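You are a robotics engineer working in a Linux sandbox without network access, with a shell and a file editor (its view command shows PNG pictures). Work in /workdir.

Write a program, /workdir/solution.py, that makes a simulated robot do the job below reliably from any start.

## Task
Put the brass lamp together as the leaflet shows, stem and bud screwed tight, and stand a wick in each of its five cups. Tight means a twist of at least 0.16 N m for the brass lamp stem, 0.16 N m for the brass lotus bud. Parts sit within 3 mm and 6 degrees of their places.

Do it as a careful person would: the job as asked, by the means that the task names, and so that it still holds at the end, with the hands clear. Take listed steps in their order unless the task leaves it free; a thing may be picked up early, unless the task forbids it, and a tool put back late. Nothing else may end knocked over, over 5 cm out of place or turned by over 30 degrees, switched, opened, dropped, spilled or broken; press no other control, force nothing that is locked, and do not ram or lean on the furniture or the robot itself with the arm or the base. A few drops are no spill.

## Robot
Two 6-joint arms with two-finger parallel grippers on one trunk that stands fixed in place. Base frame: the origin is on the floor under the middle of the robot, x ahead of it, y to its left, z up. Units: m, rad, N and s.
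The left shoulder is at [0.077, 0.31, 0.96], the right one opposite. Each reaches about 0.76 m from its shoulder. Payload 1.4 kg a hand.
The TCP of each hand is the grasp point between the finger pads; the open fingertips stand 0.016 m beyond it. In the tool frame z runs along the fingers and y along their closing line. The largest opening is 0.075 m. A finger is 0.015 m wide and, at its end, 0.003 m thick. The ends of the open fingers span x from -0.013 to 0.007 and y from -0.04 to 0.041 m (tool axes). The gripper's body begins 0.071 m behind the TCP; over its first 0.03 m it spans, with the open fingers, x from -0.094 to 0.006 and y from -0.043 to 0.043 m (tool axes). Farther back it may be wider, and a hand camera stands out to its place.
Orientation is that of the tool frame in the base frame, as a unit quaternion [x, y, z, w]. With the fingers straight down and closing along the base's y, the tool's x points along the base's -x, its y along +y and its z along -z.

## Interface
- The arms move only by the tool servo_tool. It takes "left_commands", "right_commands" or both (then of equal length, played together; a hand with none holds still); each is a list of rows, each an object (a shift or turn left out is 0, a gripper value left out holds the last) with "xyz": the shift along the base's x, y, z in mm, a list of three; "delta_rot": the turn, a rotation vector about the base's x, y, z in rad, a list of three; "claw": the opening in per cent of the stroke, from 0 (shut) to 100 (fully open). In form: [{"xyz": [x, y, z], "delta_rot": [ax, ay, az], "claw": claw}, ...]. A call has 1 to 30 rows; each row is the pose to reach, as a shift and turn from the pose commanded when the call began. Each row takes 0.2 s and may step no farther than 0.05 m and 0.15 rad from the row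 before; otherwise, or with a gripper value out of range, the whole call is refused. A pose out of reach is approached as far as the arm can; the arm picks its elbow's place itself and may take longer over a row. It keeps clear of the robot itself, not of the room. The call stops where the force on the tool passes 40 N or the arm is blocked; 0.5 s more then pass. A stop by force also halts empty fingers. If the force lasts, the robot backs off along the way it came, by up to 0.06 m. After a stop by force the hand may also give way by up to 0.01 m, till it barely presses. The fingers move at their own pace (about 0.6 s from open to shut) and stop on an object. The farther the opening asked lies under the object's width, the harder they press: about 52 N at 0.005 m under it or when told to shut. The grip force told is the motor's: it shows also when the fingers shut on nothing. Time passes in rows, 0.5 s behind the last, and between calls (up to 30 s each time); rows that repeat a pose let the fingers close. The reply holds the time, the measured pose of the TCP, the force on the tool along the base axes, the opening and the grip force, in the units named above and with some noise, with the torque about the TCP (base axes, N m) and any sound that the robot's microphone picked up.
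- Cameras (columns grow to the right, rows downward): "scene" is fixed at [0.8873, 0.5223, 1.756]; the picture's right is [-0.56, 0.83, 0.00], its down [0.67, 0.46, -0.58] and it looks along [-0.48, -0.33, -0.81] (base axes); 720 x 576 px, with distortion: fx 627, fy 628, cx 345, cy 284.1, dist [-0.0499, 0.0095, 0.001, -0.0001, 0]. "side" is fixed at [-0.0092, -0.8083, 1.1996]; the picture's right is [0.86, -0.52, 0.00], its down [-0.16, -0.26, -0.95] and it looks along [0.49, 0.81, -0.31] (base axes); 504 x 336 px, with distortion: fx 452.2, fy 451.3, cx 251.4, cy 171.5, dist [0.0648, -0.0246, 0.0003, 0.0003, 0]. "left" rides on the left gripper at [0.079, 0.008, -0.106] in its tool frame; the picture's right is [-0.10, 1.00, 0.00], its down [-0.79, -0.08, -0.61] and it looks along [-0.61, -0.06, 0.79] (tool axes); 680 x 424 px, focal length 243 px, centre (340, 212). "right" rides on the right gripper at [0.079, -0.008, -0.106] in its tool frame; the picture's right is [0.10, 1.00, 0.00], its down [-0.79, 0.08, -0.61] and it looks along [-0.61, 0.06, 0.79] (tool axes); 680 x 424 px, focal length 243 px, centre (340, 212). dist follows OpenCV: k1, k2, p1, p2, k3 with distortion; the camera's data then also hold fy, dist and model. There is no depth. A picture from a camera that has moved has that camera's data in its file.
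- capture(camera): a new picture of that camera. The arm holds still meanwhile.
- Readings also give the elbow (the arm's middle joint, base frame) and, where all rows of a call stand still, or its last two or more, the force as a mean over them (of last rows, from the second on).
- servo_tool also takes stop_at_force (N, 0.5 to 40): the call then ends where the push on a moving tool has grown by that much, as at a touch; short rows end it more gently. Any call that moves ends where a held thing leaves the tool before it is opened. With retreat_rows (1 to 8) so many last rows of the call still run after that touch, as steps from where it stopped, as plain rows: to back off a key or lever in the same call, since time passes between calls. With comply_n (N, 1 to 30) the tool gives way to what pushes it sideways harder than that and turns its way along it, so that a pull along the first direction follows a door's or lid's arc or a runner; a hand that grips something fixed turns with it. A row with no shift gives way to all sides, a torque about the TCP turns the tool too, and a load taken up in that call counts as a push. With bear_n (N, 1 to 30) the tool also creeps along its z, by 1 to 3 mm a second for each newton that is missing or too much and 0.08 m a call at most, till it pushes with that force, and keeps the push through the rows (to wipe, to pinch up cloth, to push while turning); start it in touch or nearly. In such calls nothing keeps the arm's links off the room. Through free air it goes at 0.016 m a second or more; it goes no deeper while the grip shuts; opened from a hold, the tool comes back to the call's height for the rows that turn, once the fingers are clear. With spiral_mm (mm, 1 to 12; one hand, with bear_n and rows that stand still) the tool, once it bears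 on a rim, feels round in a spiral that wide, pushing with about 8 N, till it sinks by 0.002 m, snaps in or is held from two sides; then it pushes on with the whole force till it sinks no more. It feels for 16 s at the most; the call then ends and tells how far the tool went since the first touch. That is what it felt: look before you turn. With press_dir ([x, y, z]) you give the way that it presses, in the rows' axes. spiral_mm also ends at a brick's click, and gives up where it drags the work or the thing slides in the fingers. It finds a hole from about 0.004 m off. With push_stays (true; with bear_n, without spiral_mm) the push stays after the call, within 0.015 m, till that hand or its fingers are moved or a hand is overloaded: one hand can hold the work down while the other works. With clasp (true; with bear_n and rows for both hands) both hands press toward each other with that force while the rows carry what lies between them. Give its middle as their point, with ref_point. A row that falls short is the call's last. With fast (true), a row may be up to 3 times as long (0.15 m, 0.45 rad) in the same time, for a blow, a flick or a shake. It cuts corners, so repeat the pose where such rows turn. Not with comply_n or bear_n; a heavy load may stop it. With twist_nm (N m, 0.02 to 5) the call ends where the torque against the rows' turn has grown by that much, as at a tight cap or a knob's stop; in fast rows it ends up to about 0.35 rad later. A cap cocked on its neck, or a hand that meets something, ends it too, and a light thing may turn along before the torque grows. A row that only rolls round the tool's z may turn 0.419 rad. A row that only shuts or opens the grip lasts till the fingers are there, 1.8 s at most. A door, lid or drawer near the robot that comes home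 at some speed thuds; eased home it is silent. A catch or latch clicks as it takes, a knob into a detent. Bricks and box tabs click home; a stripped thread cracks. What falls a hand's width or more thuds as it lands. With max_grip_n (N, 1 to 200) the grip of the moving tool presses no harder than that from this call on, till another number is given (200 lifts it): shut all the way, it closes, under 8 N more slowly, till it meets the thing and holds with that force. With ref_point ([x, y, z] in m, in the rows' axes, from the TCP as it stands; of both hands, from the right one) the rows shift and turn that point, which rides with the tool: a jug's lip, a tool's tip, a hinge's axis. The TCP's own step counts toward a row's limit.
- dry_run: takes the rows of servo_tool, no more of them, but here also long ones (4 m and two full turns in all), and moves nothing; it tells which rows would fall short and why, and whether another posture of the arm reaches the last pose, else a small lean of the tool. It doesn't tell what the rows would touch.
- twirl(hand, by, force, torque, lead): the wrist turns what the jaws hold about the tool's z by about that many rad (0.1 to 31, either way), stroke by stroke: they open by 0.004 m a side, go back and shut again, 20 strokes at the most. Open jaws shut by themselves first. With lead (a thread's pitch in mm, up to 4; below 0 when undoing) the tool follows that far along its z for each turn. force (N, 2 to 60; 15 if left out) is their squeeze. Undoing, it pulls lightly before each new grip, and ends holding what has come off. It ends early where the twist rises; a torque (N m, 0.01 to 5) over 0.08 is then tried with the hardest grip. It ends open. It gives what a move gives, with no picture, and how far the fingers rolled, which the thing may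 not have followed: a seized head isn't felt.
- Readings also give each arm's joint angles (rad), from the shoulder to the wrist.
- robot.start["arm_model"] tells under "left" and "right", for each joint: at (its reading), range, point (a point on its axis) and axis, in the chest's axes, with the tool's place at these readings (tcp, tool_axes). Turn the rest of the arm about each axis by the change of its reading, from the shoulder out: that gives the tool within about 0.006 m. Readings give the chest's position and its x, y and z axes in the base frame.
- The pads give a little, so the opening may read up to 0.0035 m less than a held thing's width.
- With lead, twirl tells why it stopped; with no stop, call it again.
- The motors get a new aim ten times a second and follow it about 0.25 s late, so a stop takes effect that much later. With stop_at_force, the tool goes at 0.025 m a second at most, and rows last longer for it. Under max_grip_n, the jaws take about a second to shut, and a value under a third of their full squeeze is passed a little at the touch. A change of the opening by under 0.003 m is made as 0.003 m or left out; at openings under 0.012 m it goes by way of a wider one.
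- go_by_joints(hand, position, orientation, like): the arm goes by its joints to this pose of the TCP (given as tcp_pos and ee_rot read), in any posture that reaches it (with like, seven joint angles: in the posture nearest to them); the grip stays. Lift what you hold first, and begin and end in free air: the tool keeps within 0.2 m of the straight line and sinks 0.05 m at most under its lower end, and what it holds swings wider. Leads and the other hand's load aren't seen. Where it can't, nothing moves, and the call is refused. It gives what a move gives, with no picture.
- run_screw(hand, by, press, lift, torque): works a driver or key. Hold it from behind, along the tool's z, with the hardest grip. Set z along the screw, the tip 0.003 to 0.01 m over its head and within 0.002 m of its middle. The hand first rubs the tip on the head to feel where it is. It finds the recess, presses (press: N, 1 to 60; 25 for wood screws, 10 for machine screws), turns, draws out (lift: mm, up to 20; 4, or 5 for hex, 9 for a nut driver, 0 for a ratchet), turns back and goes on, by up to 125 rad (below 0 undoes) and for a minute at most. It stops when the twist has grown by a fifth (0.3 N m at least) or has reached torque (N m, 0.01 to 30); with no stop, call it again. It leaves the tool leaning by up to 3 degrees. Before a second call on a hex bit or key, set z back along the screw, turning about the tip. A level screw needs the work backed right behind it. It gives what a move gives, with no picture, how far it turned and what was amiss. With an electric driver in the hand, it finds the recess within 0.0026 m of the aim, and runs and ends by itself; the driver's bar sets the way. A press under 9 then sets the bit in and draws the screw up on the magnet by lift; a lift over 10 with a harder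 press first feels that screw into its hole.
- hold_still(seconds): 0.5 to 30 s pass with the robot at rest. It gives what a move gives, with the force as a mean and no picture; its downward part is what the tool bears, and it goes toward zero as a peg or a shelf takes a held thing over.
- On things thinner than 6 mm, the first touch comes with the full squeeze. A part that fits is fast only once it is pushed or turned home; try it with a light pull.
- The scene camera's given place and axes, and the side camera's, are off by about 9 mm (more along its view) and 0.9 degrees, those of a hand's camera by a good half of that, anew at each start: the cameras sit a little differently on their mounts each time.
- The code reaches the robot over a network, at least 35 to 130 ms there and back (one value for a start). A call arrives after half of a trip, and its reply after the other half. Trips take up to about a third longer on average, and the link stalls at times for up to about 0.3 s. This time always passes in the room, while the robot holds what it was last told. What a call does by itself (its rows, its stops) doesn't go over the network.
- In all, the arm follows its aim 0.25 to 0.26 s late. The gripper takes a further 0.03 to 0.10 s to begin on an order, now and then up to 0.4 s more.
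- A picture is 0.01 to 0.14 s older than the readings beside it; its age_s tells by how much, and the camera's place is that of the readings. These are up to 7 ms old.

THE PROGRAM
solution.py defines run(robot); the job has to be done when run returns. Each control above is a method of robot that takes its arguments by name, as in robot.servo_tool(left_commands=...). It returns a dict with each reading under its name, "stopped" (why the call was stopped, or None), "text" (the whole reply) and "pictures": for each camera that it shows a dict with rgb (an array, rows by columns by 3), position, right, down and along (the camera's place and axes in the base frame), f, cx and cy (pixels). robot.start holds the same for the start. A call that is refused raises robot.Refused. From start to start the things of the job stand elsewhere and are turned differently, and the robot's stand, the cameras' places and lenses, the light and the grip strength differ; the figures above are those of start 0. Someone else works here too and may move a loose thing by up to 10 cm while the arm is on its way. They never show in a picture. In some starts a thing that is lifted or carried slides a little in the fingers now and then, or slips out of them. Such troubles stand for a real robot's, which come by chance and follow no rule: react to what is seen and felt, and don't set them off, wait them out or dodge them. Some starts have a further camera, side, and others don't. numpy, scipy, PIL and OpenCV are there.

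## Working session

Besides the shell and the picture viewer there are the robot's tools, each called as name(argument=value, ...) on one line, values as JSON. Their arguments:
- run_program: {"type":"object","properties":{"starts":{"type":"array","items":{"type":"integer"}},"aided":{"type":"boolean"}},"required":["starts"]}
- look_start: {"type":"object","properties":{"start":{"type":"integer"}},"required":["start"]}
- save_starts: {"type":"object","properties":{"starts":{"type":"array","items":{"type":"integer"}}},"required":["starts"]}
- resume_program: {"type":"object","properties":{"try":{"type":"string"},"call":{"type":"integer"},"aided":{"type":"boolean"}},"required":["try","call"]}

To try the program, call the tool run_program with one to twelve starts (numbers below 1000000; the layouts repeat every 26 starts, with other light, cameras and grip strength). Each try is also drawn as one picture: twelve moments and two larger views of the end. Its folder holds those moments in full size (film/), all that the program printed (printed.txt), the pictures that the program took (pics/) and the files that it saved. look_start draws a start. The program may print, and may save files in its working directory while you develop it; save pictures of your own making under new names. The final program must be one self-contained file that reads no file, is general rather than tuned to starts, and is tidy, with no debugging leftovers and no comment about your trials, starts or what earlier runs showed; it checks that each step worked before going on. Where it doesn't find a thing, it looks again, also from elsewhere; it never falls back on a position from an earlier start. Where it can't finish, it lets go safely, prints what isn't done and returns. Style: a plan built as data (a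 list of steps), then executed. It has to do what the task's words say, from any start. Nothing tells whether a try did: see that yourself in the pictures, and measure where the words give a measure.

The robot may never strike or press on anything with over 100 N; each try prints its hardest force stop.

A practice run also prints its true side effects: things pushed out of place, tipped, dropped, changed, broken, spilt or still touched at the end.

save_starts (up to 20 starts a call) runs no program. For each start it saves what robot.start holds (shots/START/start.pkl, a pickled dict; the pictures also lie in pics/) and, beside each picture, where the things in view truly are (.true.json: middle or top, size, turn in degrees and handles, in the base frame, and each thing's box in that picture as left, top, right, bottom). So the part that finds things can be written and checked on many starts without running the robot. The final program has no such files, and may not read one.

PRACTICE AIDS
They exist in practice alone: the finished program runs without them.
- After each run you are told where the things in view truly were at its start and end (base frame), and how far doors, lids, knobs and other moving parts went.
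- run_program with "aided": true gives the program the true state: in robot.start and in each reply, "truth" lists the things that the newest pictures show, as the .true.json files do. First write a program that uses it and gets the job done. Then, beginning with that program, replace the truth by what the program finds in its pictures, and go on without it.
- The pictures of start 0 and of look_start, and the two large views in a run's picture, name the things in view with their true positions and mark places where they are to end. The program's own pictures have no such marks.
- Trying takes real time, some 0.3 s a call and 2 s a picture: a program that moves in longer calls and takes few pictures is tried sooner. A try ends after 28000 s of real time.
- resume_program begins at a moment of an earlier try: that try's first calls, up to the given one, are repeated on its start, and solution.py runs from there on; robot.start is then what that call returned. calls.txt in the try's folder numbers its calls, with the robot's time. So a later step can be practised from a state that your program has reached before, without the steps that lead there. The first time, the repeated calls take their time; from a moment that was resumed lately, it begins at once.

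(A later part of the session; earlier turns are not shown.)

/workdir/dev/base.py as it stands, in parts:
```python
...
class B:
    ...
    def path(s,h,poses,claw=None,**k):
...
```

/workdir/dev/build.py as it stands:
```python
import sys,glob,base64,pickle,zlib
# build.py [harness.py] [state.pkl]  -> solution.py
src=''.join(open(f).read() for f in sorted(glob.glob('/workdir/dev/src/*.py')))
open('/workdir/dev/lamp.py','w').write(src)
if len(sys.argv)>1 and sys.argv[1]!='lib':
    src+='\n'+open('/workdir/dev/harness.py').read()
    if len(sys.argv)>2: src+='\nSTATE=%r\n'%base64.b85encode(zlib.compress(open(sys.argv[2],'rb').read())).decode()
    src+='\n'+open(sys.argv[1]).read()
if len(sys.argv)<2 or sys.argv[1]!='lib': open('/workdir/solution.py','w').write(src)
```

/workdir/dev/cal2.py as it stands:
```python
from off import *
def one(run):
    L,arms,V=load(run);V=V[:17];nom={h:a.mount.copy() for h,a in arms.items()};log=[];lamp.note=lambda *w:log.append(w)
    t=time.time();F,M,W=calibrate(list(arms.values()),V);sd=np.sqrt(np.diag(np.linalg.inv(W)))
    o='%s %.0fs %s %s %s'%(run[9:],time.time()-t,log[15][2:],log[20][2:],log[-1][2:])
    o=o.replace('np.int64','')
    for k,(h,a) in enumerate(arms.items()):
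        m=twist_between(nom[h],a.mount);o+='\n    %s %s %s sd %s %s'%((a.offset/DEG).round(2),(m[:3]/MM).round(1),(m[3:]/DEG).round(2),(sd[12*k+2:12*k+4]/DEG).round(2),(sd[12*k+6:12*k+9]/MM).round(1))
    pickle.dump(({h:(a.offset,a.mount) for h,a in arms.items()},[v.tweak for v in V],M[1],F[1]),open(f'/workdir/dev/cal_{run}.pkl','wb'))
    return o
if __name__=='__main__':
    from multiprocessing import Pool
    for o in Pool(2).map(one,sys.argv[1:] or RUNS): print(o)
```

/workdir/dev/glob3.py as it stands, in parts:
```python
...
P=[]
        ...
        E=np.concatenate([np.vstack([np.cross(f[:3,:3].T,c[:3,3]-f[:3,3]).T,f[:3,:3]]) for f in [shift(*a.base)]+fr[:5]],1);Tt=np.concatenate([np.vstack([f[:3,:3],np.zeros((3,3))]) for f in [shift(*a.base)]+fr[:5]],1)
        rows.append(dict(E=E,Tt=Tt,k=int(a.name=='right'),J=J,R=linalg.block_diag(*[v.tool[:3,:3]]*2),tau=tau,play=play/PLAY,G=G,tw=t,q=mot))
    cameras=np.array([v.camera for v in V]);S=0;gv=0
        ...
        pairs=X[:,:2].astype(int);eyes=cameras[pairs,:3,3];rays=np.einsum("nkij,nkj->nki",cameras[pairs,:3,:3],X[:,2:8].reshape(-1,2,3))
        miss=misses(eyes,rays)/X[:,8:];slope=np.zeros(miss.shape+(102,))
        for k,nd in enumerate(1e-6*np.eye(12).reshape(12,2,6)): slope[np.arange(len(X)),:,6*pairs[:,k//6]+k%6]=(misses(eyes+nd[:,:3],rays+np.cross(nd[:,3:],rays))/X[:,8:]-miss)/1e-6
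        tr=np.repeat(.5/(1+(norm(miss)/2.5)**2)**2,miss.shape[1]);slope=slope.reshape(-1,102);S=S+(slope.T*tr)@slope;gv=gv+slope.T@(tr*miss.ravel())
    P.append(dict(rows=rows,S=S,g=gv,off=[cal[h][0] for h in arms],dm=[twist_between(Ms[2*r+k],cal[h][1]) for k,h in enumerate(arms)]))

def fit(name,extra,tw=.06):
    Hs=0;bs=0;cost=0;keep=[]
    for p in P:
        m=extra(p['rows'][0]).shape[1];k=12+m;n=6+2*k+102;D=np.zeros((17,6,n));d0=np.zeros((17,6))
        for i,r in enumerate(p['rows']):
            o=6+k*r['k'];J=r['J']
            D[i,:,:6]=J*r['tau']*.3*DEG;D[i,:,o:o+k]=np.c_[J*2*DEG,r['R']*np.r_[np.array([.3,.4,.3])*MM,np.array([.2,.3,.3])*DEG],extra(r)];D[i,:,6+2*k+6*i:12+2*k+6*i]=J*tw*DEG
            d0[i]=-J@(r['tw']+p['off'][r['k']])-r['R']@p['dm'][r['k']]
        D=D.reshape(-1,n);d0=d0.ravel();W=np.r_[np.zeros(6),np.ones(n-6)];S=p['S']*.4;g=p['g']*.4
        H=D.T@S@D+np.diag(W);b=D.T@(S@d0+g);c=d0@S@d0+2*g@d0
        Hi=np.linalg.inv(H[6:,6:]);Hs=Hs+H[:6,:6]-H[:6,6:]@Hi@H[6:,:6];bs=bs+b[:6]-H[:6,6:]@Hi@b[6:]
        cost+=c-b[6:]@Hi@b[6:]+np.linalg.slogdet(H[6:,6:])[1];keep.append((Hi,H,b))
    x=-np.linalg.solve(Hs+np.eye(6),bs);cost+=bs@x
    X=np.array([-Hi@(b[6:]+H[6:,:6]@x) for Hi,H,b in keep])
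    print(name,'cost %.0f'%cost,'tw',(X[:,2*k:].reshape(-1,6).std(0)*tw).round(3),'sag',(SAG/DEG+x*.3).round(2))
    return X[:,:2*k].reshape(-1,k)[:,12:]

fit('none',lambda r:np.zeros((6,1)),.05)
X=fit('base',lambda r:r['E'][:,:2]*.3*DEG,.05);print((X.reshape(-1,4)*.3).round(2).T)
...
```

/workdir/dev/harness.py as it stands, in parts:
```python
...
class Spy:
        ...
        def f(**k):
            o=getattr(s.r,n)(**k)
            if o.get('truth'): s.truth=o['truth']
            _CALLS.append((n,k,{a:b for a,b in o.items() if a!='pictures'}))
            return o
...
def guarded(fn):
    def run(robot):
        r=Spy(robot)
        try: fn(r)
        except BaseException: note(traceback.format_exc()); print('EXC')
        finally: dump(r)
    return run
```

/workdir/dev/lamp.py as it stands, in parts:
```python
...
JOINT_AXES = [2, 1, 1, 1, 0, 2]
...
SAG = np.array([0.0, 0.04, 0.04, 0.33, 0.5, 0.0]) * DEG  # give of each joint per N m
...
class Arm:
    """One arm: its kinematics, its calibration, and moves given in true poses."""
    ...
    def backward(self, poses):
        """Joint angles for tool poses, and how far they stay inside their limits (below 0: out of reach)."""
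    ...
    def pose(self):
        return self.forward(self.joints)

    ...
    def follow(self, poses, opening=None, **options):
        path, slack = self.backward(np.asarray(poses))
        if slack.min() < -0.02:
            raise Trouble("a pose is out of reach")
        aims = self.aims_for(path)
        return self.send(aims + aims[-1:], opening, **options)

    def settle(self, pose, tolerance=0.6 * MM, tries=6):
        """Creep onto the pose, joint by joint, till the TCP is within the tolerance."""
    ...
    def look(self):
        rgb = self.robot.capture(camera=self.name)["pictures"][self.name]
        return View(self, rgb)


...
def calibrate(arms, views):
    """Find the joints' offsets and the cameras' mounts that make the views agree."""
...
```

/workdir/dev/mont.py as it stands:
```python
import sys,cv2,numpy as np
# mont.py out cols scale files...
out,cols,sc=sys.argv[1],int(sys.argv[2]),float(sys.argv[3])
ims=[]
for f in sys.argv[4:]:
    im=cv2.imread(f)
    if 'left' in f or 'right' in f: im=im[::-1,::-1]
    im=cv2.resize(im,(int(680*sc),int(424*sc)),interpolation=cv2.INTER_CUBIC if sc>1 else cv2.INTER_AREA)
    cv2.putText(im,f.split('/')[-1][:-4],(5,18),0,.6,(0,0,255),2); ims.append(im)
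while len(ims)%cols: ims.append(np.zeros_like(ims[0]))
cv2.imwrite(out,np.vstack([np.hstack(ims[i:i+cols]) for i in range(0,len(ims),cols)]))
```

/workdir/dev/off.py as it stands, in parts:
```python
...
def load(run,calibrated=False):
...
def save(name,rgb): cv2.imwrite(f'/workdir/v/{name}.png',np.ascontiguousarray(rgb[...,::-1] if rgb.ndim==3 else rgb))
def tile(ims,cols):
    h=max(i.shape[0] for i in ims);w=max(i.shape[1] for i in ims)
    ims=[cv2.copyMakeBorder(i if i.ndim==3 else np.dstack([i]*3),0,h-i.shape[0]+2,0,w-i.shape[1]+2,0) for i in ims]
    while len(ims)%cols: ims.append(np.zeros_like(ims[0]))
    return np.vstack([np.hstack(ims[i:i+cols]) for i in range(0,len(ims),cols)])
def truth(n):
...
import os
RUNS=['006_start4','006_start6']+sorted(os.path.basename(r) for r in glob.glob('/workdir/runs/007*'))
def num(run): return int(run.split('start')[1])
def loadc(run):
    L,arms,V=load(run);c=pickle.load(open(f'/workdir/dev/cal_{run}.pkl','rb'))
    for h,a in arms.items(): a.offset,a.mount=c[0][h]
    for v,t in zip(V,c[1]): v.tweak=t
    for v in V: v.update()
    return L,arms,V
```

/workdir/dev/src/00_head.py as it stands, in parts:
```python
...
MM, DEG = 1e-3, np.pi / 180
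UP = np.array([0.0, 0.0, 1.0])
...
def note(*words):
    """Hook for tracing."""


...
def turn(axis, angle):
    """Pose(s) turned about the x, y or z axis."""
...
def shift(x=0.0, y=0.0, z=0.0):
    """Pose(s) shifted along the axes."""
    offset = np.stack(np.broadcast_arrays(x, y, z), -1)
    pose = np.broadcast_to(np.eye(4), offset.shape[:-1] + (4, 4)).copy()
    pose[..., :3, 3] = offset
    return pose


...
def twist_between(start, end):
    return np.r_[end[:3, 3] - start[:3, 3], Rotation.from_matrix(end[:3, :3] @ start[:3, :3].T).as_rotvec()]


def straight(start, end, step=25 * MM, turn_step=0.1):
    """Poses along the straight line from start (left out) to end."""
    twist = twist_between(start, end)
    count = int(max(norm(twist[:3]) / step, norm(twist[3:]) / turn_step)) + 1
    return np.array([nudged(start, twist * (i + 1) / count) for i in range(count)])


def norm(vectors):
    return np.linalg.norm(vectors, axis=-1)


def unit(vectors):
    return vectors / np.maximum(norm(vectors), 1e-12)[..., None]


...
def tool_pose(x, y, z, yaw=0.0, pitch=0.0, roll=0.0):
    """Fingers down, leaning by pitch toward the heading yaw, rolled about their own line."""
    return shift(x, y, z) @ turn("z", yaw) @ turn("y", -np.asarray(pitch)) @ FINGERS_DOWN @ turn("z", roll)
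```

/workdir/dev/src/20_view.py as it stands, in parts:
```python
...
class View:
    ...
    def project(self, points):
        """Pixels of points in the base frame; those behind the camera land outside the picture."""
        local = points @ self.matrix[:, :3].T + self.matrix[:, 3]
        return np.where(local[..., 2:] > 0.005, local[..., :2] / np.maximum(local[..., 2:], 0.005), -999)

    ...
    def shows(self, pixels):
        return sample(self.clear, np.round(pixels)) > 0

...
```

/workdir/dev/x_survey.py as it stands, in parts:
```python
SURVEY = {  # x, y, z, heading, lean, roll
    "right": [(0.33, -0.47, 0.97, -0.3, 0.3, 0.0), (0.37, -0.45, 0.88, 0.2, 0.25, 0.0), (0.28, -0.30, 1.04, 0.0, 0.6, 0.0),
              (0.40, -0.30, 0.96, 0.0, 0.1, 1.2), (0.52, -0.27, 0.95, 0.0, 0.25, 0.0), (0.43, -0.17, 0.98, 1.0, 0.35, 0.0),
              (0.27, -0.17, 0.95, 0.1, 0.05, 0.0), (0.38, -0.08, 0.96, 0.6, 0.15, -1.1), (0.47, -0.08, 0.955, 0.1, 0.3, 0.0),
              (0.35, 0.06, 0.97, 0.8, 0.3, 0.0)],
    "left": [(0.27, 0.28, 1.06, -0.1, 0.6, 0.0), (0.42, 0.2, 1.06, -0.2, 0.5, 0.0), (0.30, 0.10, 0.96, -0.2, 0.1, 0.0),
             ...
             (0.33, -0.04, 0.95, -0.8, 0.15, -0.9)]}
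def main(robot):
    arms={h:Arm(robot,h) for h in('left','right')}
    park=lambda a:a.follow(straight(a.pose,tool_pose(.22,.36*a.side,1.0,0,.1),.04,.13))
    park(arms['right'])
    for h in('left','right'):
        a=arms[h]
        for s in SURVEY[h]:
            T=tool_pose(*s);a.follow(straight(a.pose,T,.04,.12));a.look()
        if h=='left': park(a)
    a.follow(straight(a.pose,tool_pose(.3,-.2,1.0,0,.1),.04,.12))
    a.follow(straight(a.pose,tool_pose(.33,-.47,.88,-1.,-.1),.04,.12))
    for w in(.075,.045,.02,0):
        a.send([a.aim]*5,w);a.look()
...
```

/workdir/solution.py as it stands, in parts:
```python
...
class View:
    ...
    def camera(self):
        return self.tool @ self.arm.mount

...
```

```bash
cd /workdir/dev && python3 - <<'EOF'
s=open('glob3.py').read()
s=s.replace("slope=np.zeros(miss.shape+(102,))","slope=np.zeros(miss.shape+(112,))")
s=s.replace("        tr=np.repeat(","""        loc=X[:,2:8].reshape(-1,2,3);loc=loc/loc[...,2:];hand=(pairs>=7)
        for hh in(0,1):
            for k,dl in enumerate((loc*[1,1,0],loc*[0,1,0],loc*0+[1/243,0,0],loc*0+[0,1/243,0],loc*[1,1,0]*(loc[...,:2]**2).sum(-1)[...,None])):
                l2=loc+1e-6*dl*(hand==hh)[...,None];slope[:,:,102+5*hh+k]=(misses(eyes,np.einsum("nkij,nkj->nki",cameras[pairs,:3,:3],unit(l2)))/X[:,8:]-miss)/1e-6
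        tr=np.repeat(""").replace("slope.reshape(-1,102)","slope.reshape(-1,112)")
s=s.replace("def fit(name,extra,tw=.06):","def fit(name,extra,tw=.06,lens=np.zeros(5)):").replace("n=6+2*k+102;","n=6+2*k+112;")
s=s.replace("D=D.reshape(-1,n);d0=d0.ravel();","D=np.vstack([D.reshape(-1,n),np.c_[np.zeros((10,n-10)),np.diag(np.r_[lens,lens])]]);d0=np.r_[d0.ravel(),np.zeros(10)];")
s=s.replace("X[:,2*k:].reshape","X[:,2*k:-10].reshape").replace("    return X[:,:2*k]","    if lens.any(): print('   lens',X[:,-10:].reshape(-1,5).mean(0)*lens*[100,100,1,1,100],X[:,-10:].reshape(-1,5).std(0)*lens*[100,100,1,1,100])\n    return X[:,:2*k]")
s=s[:s.index("fit('none'")]+'''
z=lambda r:np.zeros((6,1))
fit('none',z,.05)
for l in([.01,0,0,0,0],[0,.01,0,0,0],[0,0,2,2,0],[0,0,0,0,.005],[.01,.01,2,2,.005]): fit('lens',z,.05,np.array(l))
X=fit('base',lambda r:r['E'][:,:2]*.3*DEG,.05,np.array([.01,.01,2,2,.005]));print((X.reshape(-1,4)*.3).mean(0))
'''
open('glob4.py','w').write(s)
EOF
python3 glob4.py; cat ../runs/007_start5/pics/003_left.json | tr -d ' \n'
```

```text
none cost 5218 tw [0.057 0.041 0.033 0.038 0.062 0.04 ] sag [ 0.    0.05 -0.14  0.31  0.95  0.08]
lens cost 5297 tw [0.056 0.041 0.033 0.038 0.059 0.04 ] sag [ 0.    0.05 -0.15  0.31  0.92  0.07]
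   lens [0.09 0.   0.   0.   0.  ] [0.127 0.    0.    0.    0.   ]
lens cost 5313 tw [0.056 0.04  0.032 0.037 0.061 0.04 ] sag [ 0.    0.05 -0.15  0.3   0.94  0.08]
   lens [0.    0.051 0.    0.    0.   ] [0.    0.103 0.    0.    0.   ]
lens cost 5329 tw [0.056 0.04  0.033 0.038 0.059 0.039] sag [ 0.    0.05 -0.15  0.33  1.02  0.08]
   lens [ 0.     0.    -0.139 -0.017  0.   ] [0.    0.    0.414 0.338 0.   ]
lens cost 5321 tw [0.057 0.04  0.033 0.038 0.061 0.04 ] sag [ 0.    0.05 -0.14  0.31  0.97  0.07]
   lens [0.    0.    0.    0.    0.004] [0.    0.    0.    0.    0.046]
lens cost 5590 tw [0.054 0.04  0.032 0.037 0.055 0.039] sag [ 0.    0.05 -0.18  0.34  0.98  0.07]
   lens [ 0.085  0.046 -0.147 -0.027  0.027] [0.174 0.113 0.417 0.496 0.042]
base cost 4836 tw [0.052 0.026 0.026 0.029 0.038 0.038] sag [ 0.    0.04 -0.06  0.36  1.39  0.15]
   lens [-0.095  0.007  0.023 -0.121  0.001] [0.157 0.098 0.156 0.409 0.036]
[ 0.11  -0.567  0.068 -0.52 ]
{"position":[0.1466,0.2994,1.106],"right":[0.179,0.9823,0.0553],"down":[0.2805,-0.1048,0.9541],"along":[0.943,-0.1552,-0.2943],"f":243.1,"cx":340.0,"cy":212.0,"age_s":0.07}
```

```bash
cd /workdir/dev && python3 - <<'EOF'
s=open('glob3.py').read()
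s=s.replace("rows.append(dict(","AX=np.array([f[:3,k] for f,k in zip(fr,JOINT_AXES)]);CM=np.cross(fr[6][:3,:3].T,-UP)@AX.T*[[1],[a.side],[1]];rows.append(dict(CM=CM,side=a.side,")
s=s[:s.index('def fit(')]+'''
def fit(name,glob,extra=lambda r:np.zeros((6,1)),tw=.045):
    Hs=0;bs=0;cost=0;keep=[];G=glob(P[0]['rows'][0]).shape[1]
    for p in P:
        m=extra(p['rows'][0]).shape[1];k=12+m;n=G+2*k+102;D=np.zeros((17,6,n));d0=np.zeros((17,6))
        for i,r in enumerate(p['rows']):
            o=G+k*r['k'];J=r['J']
            D[i,:,:G]=glob(r);D[i,:,o:o+k]=np.c_[J*2*DEG,r['R']*np.r_[np.array([.3,.4,.3])*MM,np.array([.2,.3,.3])*DEG],extra(r)];D[i,:,G+2*k+6*i:G+6+2*k+6*i]=J*tw*DEG
            d0[i]=-J@(r['tw']+p['off'][r['k']])-r['R']@p['dm'][r['k']]
        D=D.reshape(-1,n);d0=d0.ravel();W=np.r_[np.zeros(G),np.ones(n-G)];S=p['S']*.4;g=p['g']*.4
        H=D.T@S@D+np.diag(W);b=D.T@(S@d0+g);c=d0@S@d0+2*g@d0
        Hi=np.linalg.inv(H[G:,G:]);Hs=Hs+H[:G,:G]-H[:G,G:]@Hi@H[G:,:G];bs=bs+b[:G]-H[:G,G:]@Hi@b[G:]
        cost+=c-b[G:]@Hi@b[G:]+np.linalg.slogdet(H[G:,G:])[1];keep.append((Hi,H,b))
    x=-np.linalg.solve(Hs+np.eye(G),bs);cost+=bs@x
    X=np.array([-Hi@(b[G:]+H[G:,:G]@x) for Hi,H,b in keep])
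    print(name,'cost %.0f'%cost,'tw',(X[:,2*k:].reshape(-1,6).std(0)*tw).round(3),'sag',(SAG/DEG+x[:6]).round(2),'\\n    ',x[6:].round(2),'off',(X[:,:2*k].reshape(-1,k)[:,:6].mean(0)*2).round(2))
sag=lambda r:r['J']*r['tau']*DEG
com=lambda r:np.concatenate([r['J'][:,3:]*r['CM'][k,3:] for k in range(3)],1)*.3*DEG
tilt=lambda r:r['E'][:,:2]*[r['side'],1]*DEG
fit('sag',sag)
fit('com',lambda r:np.c_[sag(r),com(r)])
fit('tilt',lambda r:np.c_[sag(r),tilt(r),r['E'][:,:1]*DEG])
fit('both',lambda r:np.c_[sag(r),tilt(r),com(r)])
fit('gain',lambda r:np.c_[sag(r),r['J']*r['q']*.01])
fit('gain+tilt',lambda r:np.c_[sag(r),tilt(r),r['J']*r['q']*.01])
fit('geom+tilt',lambda r:np.c_[sag(r),tilt(r),r['G']*MM])
fit('play+tilt',lambda r:np.c_[sag(r),tilt(r),r['J']*r['play']*.1*DEG])
'''
open('glob5.py','w').write(s)
EOF
python3 glob5.py; python3 -c "
import pickle
L=pickle.load(open('../runs/007_start5/log.pkl','rb'));print(L['start']['arm_model']['right'])"
```

```text
sag cost 5368 tw [0.055 0.038 0.032 0.036 0.057 0.038] sag [ 0.    0.05 -0.14  0.31  1.03  0.86] 
     [] off [ 0.13 -0.27  0.75  0.19  0.2   0.46]
com cost 5318 tw [0.055 0.039 0.033 0.035 0.056 0.036] sag [ 0.    0.05 -0.14  0.58  1.75 -0.08] 
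     [-0.49 -0.17  0.79 -0.12  0.15  0.24 -1.65 -1.68  0.  ] off [ 0.12 -0.24  0.75  0.09  0.2   0.45]
tilt cost 4354 tw [0.053 0.028 0.03  0.032 0.044 0.038] sag [ 0.    0.04 -0.04  0.33  1.48  1.77] 
     [ 0.04 -0.56  0.1 ] off [ 0.22  0.13  0.39 -0.1   0.06  0.53]
both cost 4334 tw [0.052 0.028 0.03  0.031 0.044 0.037] sag [ 0.    0.04 -0.04  0.49  1.59  0.19] 
     [ 0.01 -0.58  0.16  0.01  1.63  0.13  0.17  0.4  -1.03 -0.51 -0.  ] off [ 0.21  0.19  0.39 -0.1   0.1   0.52]
gain cost 5290 tw [0.053 0.037 0.031 0.034 0.056 0.037] sag [ 0.    0.05 -0.18  0.34  1.47 -0.42] 
     [-0.11 -0.25 -0.26  0.14  0.41 -0.09] off [ 0.12 -0.22  1.07  0.1   0.19  0.42]
gain+tilt cost 4297 tw [0.052 0.028 0.03  0.03  0.044 0.035] sag [ 0.   -0.03 -0.01  0.31  1.9  -0.34] 
     [-0.02 -0.58 -0.06  0.88 -0.08  0.29  0.49 -0.15] off [ 0.2   0.59  0.26 -0.13  0.1   0.48]
geom+tilt cost 4324 tw [0.053 0.028 0.03  0.029 0.044 0.038] sag [ 0.    0.05 -0.02  0.29  1.38  1.62] 
     [-0.02 -0.58 -0.01 -0.51 -0.26  0.62  0.01 -1.15 -0.18 -0.76] off [ 0.19 -0.    0.2   0.11  0.11  0.51]
play+tilt cost 4337 tw [0.053 0.028 0.029 0.03  0.043 0.038] sag [ 0.    0.04 -0.06  0.33  1.37  1.7 ] 
     [-0.01 -0.57 -0.02 -0.22 -0.32 -0.27 -0.15  0.13] off [ 0.21  0.2   0.51 -0.13  0.12  0.51]
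{'at': [-0.45082, 0.09704, 0.0, 1.66033, 1.37951, 1.58232, -0.44471], 'range': [[-2.58309, 3.01942], [-1.53589, 2.05949], [0.0, 0.0], [0.03491, 3.05433], [-1.53589, 1.53589], [0.03491, 3.10669], [-2.05949, 2.05949]], 'point': [[0.06, -0.3, -0.0409], [0.078, -0.3087, 0.0], [0.078, -0.3087, 0.0], [0.101, -0.3198, 0.2628], [0.3277, -0.4296, 0.2763], [0.3636, -0.447, 0.2025], [0.328, -0.4302, 0.167]], 'axis': [[0.0, 0.0, 1.0], [0.4358, 0.9001, 0.0], [0.0, 0.0, 0.0], [0.4358, 0.9001, 0.0], [0.4358, 0.9001, 0.0], [-0.9001, 0.4358, -0.0047], [-0.0008, -0.0124, -0.9999]], 'slides': [False, False, False, False, False, False, False], 'tcp': [0.2839, -0.4316, 0.036], 'tool_axes': [[-1.0, 0.0061, 0.0007], [0.0061, 0.9999, -0.0125], [-0.0008, -0.0124, -0.9999]]}
```

```bash
cd /workdir
python3 dev/mont.py v/a.png 2 1.3 runs/003_start4/pics/{007_left,010_left,016_right,020_right,023_right,027_right}.png
```

```text
(no output)
```

View /workdir/v/a.png

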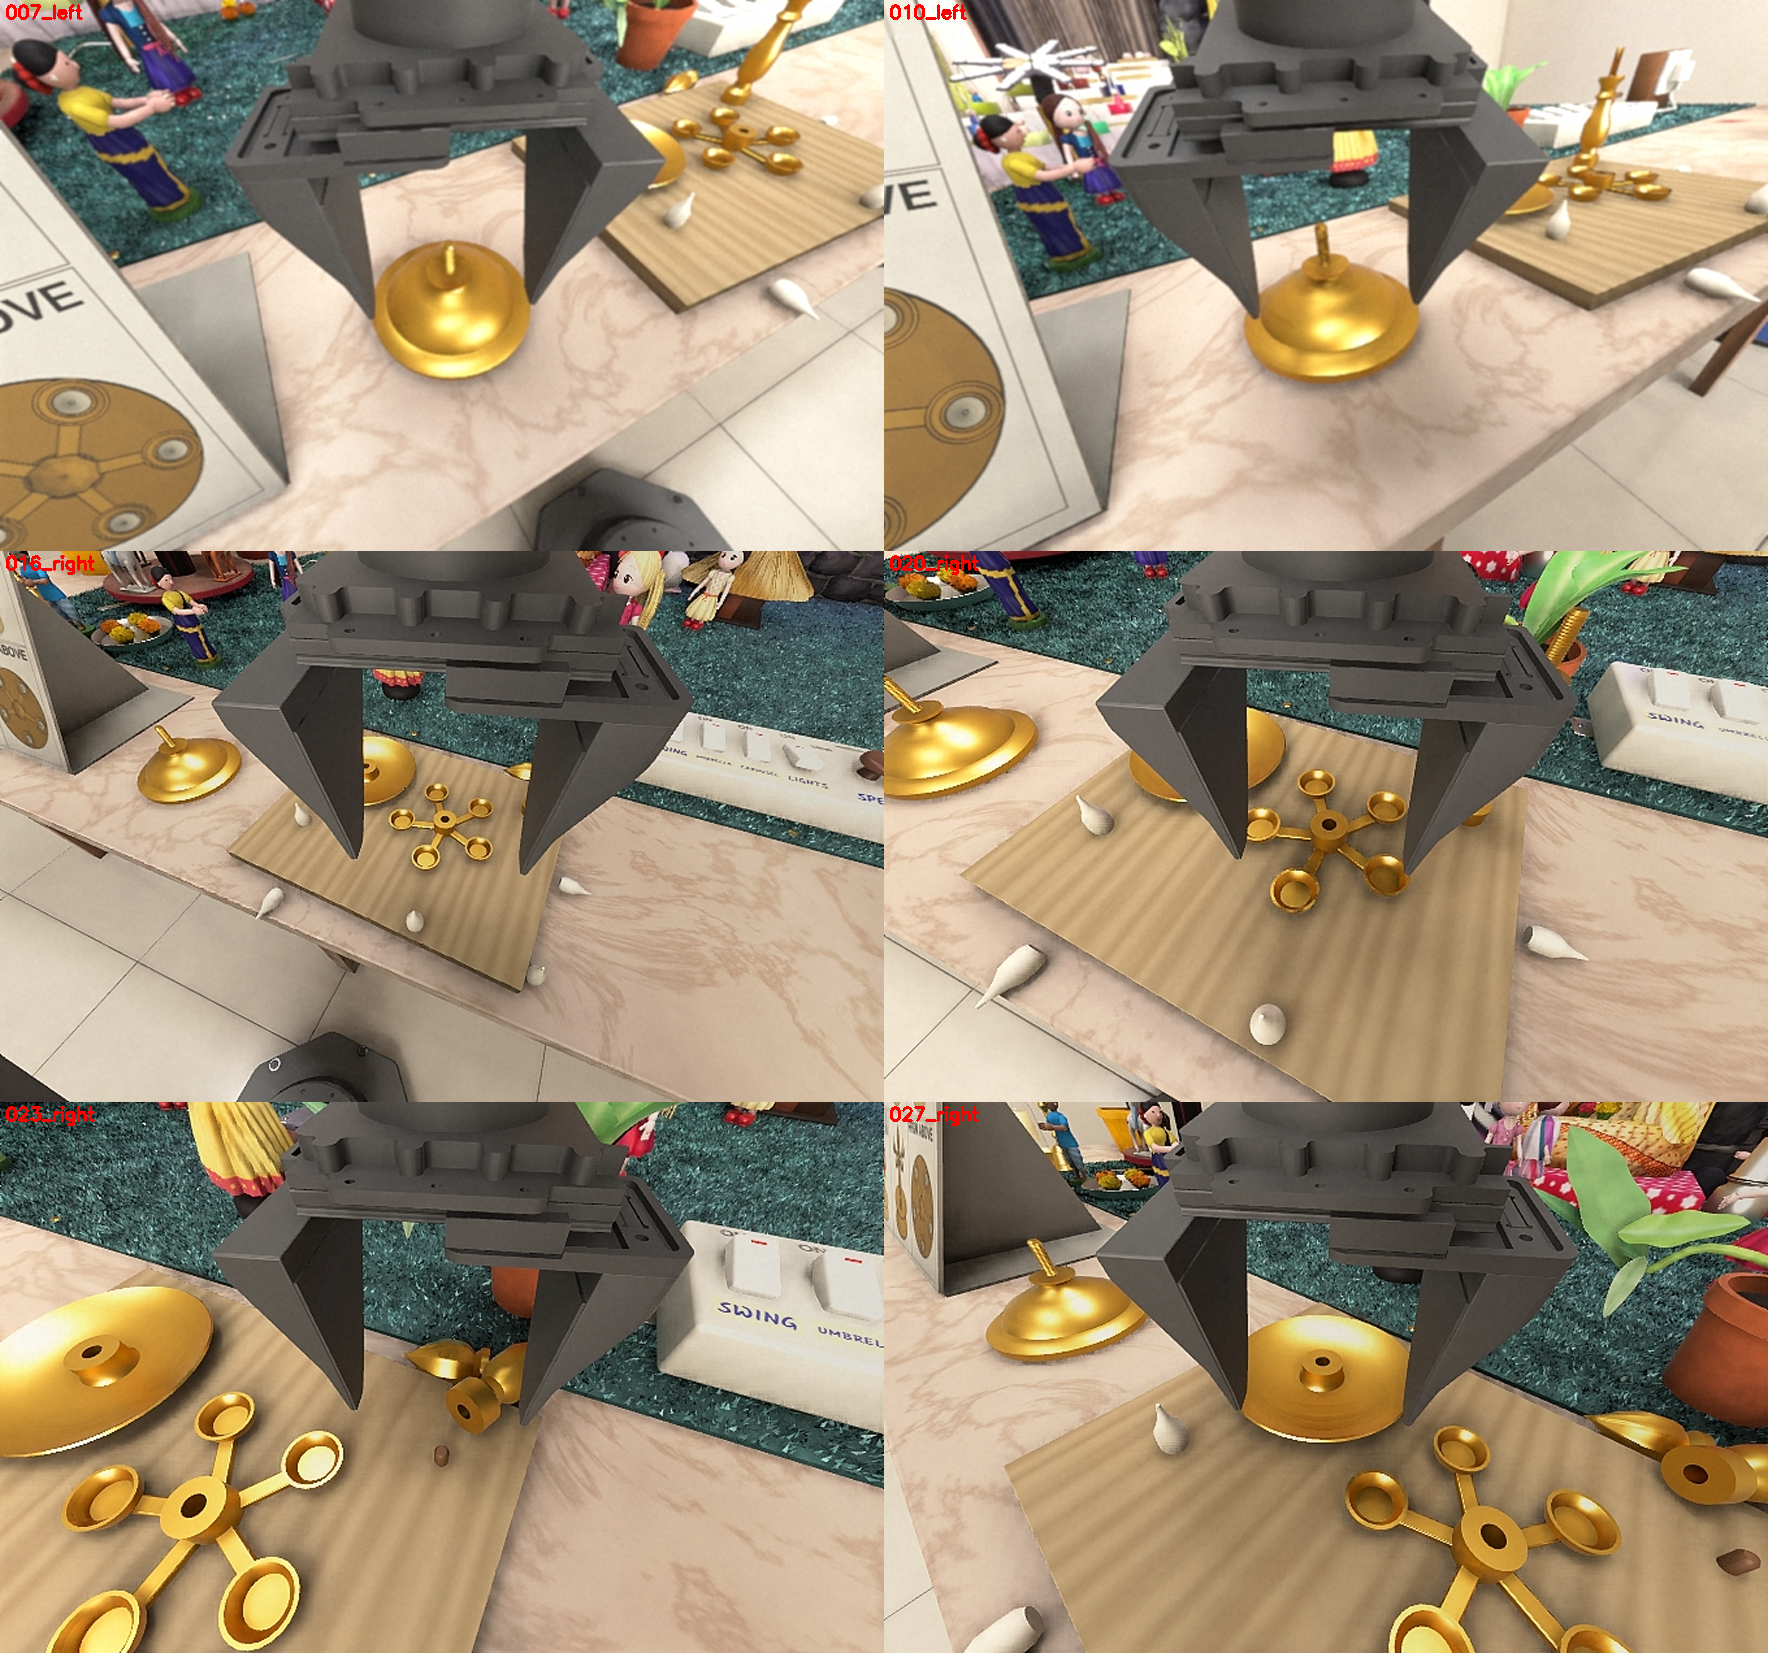

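```bash
cd /workdir/dev && cat > /tmp/a.py <<'EOF'
import sys;sys.path.insert(0,'/workdir/dev')
from off import *
data=pickle.load(open('fing_data.pkl','rb'))
for d in data:
    im=d['ims'][0][0][330:420,220:460];g=np.hypot(*np.gradient(im));print(d['run'][9:],d['h'][0],round(float(np.percentile(g,99.5)/im.mean()),2),end=' | ')
EOF
python3 /tmp/a.py; grep -A11 -E '== (5|8) ' ../layouts.txt
```

```text
4 l 0.29 | 4 r 0.62 | 6 l 0.38 | 6 r 0.36 | 0 l 0.39 | 0 r 0.45 | 1 l 0.42 | 1 r 0.42 | 12 l 0.54 | 12 r 0.43 | 14 l 0.43 | 14 r 0.47 | 17 l 0.41 | 17 r 0.43 | 2 l 0.38 | 2 r 0.37 | 25 l 0.52 | 25 r 0.42 | 3 l 0.29 | 3 r 0.6 | 5 l 0.32 | 5 r 0.58 | 7 l 0.32 | 7 r 0.4 | 8 l 0.58 | 8 r 0.58 | 9 l 0.56 | 9 r 0.58 | == 5 [0.9064, 1.0254, 1.5002] True
   brass drip dish        (0.462, 0.134, 0.771) [0.12, 0.12, 0.014] 102.0 0 [0.764, 0.778]
   brass lamp foot        (0.385, 0.302, 0.784) [0.116, 0.116, 0.068] -128.0 0 [0.75, 0.818]
   brass lamp stem        (0.474, -0.097, 0.827) [0.027, 0.027, 0.127] -93.0 0 [0.764, 0.891]
   brass lotus bud        (0.38, -0.118, 0.777) [0.027, 0.027, 0.053] -7.0 90 [0.761, 0.793]
   carousel switch        (0.624, -0.329, 0.802) None None None None
   cotton wick            (0.304, 0.139, 0.779) [0.015, 0.015, 0.031] -101.0 0 [0.764, 0.795]
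   cotton wick            (0.31, 0.004, 0.779) [0.015, 0.015, 0.031] -156.0 0 [0.764, 0.795]
   cotton wick            (0.314, 0.078, 0.779) [0.015, 0.015, 0.031] -150.0 0 [0.764, 0.795]
   cotton wick            (0.497, 0.009, 0.779) [0.015, 0.015, 0.031] 44.0 0 [0.764, 0.795]
   cotton wick            (0.502, -0.137, 0.779) [0.015, 0.015, 0.031] -8.0 0 [0.764, 0.795]
   five-cup lamp ring     (0.409, -0.014, 0.772) [0.114, 0.111, 0.016] -93.0 0 [0.764, 0.78]
--
== 8 [0.6972, -0.4301, 1.7442] True
   brass drip dish        (0.445, -0.01, 0.771) [0.12, 0.12, 0.014] -90.0 0 [0.764, 0.778]
   brass lamp foot        (0.419, 0.18, 0.784) [0.116, 0.116, 0.068] 116.0 0 [0.75, 0.818]
   brass lamp stem        (0.475, -0.21, 0.827) [0.027, 0.027, 0.127] -90.0 0 [0.764, 0.891]
   brass lotus bud        (0.413, -0.226, 0.777) [0.027, 0.027, 0.053] 22.0 90 [0.761, 0.793]
   carousel switch        (0.624, -0.429, 0.802) None None None None
   cotton wick            (0.265, -0.141, 0.756) [0.015, 0.015, 0.031] 91.0 94 [0.746, 0.767]
   cotton wick            (0.344, -0.02, 0.779) [0.015, 0.015, 0.031] -144.0 0 [0.764, 0.795]
   cotton wick            (0.374, -0.24, 0.779) [0.015, 0.015, 0.031] -162.0 0 [0.764, 0.795]
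   cotton wick            (0.493, -0.134, 0.779) [0.015, 0.015, 0.031] -36.0 0 [0.764, 0.795]
   cotton wick            (0.525, -0.041, 0.768) [0.015, 0.015, 0.031] -89.0 31 [0.751, 0.785]
   five-cup lamp ring     (0.405, -0.13, 0.772) [0.114, 0.111, 0.016] -90.0 0 [0.764, 0.78]
```

```bash
cd /workdir && python3 - <<'EOF'
s=open('dev/x_survey.py').read()
sv=s[:s.index('def main')]
open('dev/x_close.py','w').write(sv+'''
CLOSE=[(0.475,-0.27,0.83,90,55),(0.475,-0.27,0.875,90,60),(0.413,-0.285,0.80,100,45),(0.374,-0.28,0.795,90,45),(0.36,-0.20,0.82,57,35),(0.385,-0.13,0.83,0,0),(0.41,-0.01,0.83,20,6),(0.36,-0.055,0.82,28,45),(0.35,0.12,0.81,41,48),(0.385,0.15,0.85,41,28)]
def main(robot):
    arms={h:Arm(robot,h) for h in('left','right')}
    go=lambda a,T:a.follow(straight(a.pose,T,.04,.13))
    park=lambda a:go(a,tool_pose(.22,.36*a.side,1.0,0,.1))
    park(arms['right']);V=[]
    for h in('left','right'):
        a=arms[h]
        for s in SURVEY[h]:
            go(a,tool_pose(*s));V.append(a.look())
        if h=='left': park(a)
    t=_time.time();calibrate(list(arms.values()),V);note('cal',_time.time()-t)
    for x,y,z,yaw,p in CLOSE:
        T=tool_pose(x,y,z,yaw*DEG,p*DEG);H=tool_pose(x,y,.97,yaw*DEG,p*DEG) if p>20 else tool_pose(x,y,.93,yaw*DEG,p*DEG)
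        go(a,H);go(a,T);e=twist_between(a.pose,T)*1000;n=len(_CALLS);a.settle(T);note(e,twist_between(a.pose,T)*1000,len(_CALLS)-n);a.look();go(a,H)
    go(a,tool_pose(.36,-.16,1.02,75*DEG,55*DEG))
    l=arms['left']
    for roll in(0,-1.57,1.57):
        go(l,tool_pose(.36,.03,.97,0,0,roll));l.look();a.look()
    go(l,tool_pose(.36,.03,.98,-1.2,1.,0));l.look();a.look()
run=guarded(main)
''')
EOF
python3 dev/build.py dev/x_close.py && cat > /tmp/a.py <<'EOF'
import sys;sys.path.insert(0,'/workdir/dev')
from off import *
L,arms,V=load('006_start4')
s=open('/workdir/dev/x_close.py').read();exec(s[:s.index('def main')])
print([(round(float(arms['right'].backward(tool_pose(x,y,z,a*DEG,p*DEG))[1]),2),round(float(arms['right'].backward(tool_pose(x,y,.97 if p>20 else .93,a*DEG,p*DEG))[1]),2)) for x,y,z,a,p in CLOSE])
print(arms['right'].backward(tool_pose(.36,-.16,1.02,75*DEG,55*DEG))[1],[arms['left'].backward(tool_pose(.36,.03,.97,0,0,r))[1] for r in(0,-1.57,1.57)],arms['left'].backward(tool_pose(.36,.03,.98,-1.2,1.,0))[1])
EOF
python3 /tmp/a.py
```

```text
[(0.16, -0.11), (0.07, -0.18), (-0.0, -0.12), (0.2, 0.1), (0.63, 0.75), (0.62, 0.27), (0.51, 0.12), (0.64, 0.98), (1.16, 1.18), (0.61, -0.15)]
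0.6724558616823464 [np.float64(0.013578361758524227), np.float64(-0.15608493432776216), np.float64(0.025400467080060274)] 0.9014512897705758
```

```bash
cd /workdir/dev && cat > axial.py <<'EOF'
from off import *
def axial(v,pose,R,z0,z1,s=5):
    c=pose[:3,3];u=pose[:3,2];side=unit(np.cross(u,v.eye-c))
    r,z=np.meshgrid(np.arange(-R*s,R*s)/s,np.arange(z1*s,z0*s,-1)/s)
    px=v.project(c+(r[...,None]*side+z[...,None]*u)*MM).astype(np.float32)
    im=cv2.remap(v.rgb,px,None,cv2.INTER_CUBIC)
    for k in range(0,z1,10):
        y=(z1-k)*s;im[y,::4]=(255,0,0);cv2.putText(im,str(k),(0,y-2),0,.4,(255,0,0))
    for k in range(-(R//10)*10,R,10): im[::4,(R+k)*s]=(0,0,255)
    el=np.degrees(np.arcsin(unit(v.eye-c-u*(z1+z0)/2*MM)@u));cv2.putText(im,'%.0f'%el,(25,14),0,.5,(0,0,0),2)
    return im
if __name__=='__main__':
  best={}
  for run in('007_start8','007_start9','007_start3','007_start5','006_start4','007_start14'):
    L,arms,V=loadc(run)
    for nm,c,yaw,tilt in truth(num(run)):
        for key,h,R in(('stem',127,16),('foot',68,60),('dish',14,62),('bud',53,16),('wick',31,10),('ring',16,60)):
            if key not in nm: continue
            if tilt>0 and key=='wick': continue
            for v in V[:17]:
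                px=v.project(c+np.mgrid[-1:2,-1:2,-1:2].reshape(3,-1).T*np.array([R,R,h/2] if key!='bud' else [25,25,12])*MM*.8)
                if not v.shows(px).all(): continue
                d=v.eye-c;el=abs(d[2])/norm(d);dep=-d@v.camera[:3,2]
                best.setdefault(key,[]).append((dep/(1-el**2)**(1 if key!='bud' else 0),v,c,h,R,yaw))
  ims=[]
  for key in('stem','wick'):
    for _,v,c,h,R,yaw in sorted(best[key],key=lambda x:x[0])[:3]: ims.append(axial(v,shift(*(c-UP*h/2*MM)),R+4,-6,h+6,5 if key=='stem' else 10))
  for _,v,c,h,R,yaw in sorted(best['bud'],key=lambda x:x[0])[:3]:
    ims.append(axial(v,shift(*c)@turn('z',yaw*DEG)@turn('y',np.pi/2)@shift(z=-.0265),30,-8,60,5))
  a=np.hstack([np.pad(i,((0,700-i.shape[0]),(0,2),(0,0))) for i in ims[:8]]);ims=[]
  for key in('foot','dish','ring'):
    for _,v,c,h,R,yaw in sorted(best[key],key=lambda x:x[0])[:1]: ims.append(axial(v,shift(*(c-UP*h/2*MM)),R+2,-35,h+(6 if key=='foot' else 40),5))
  b=np.hstack([np.pad(i,((0,550-i.shape[0]),(0,2),(0,0))) for i in ims]);save('a',tile([a,b],1))
EOF
python3 axial.py
```

```text
(no output)
```

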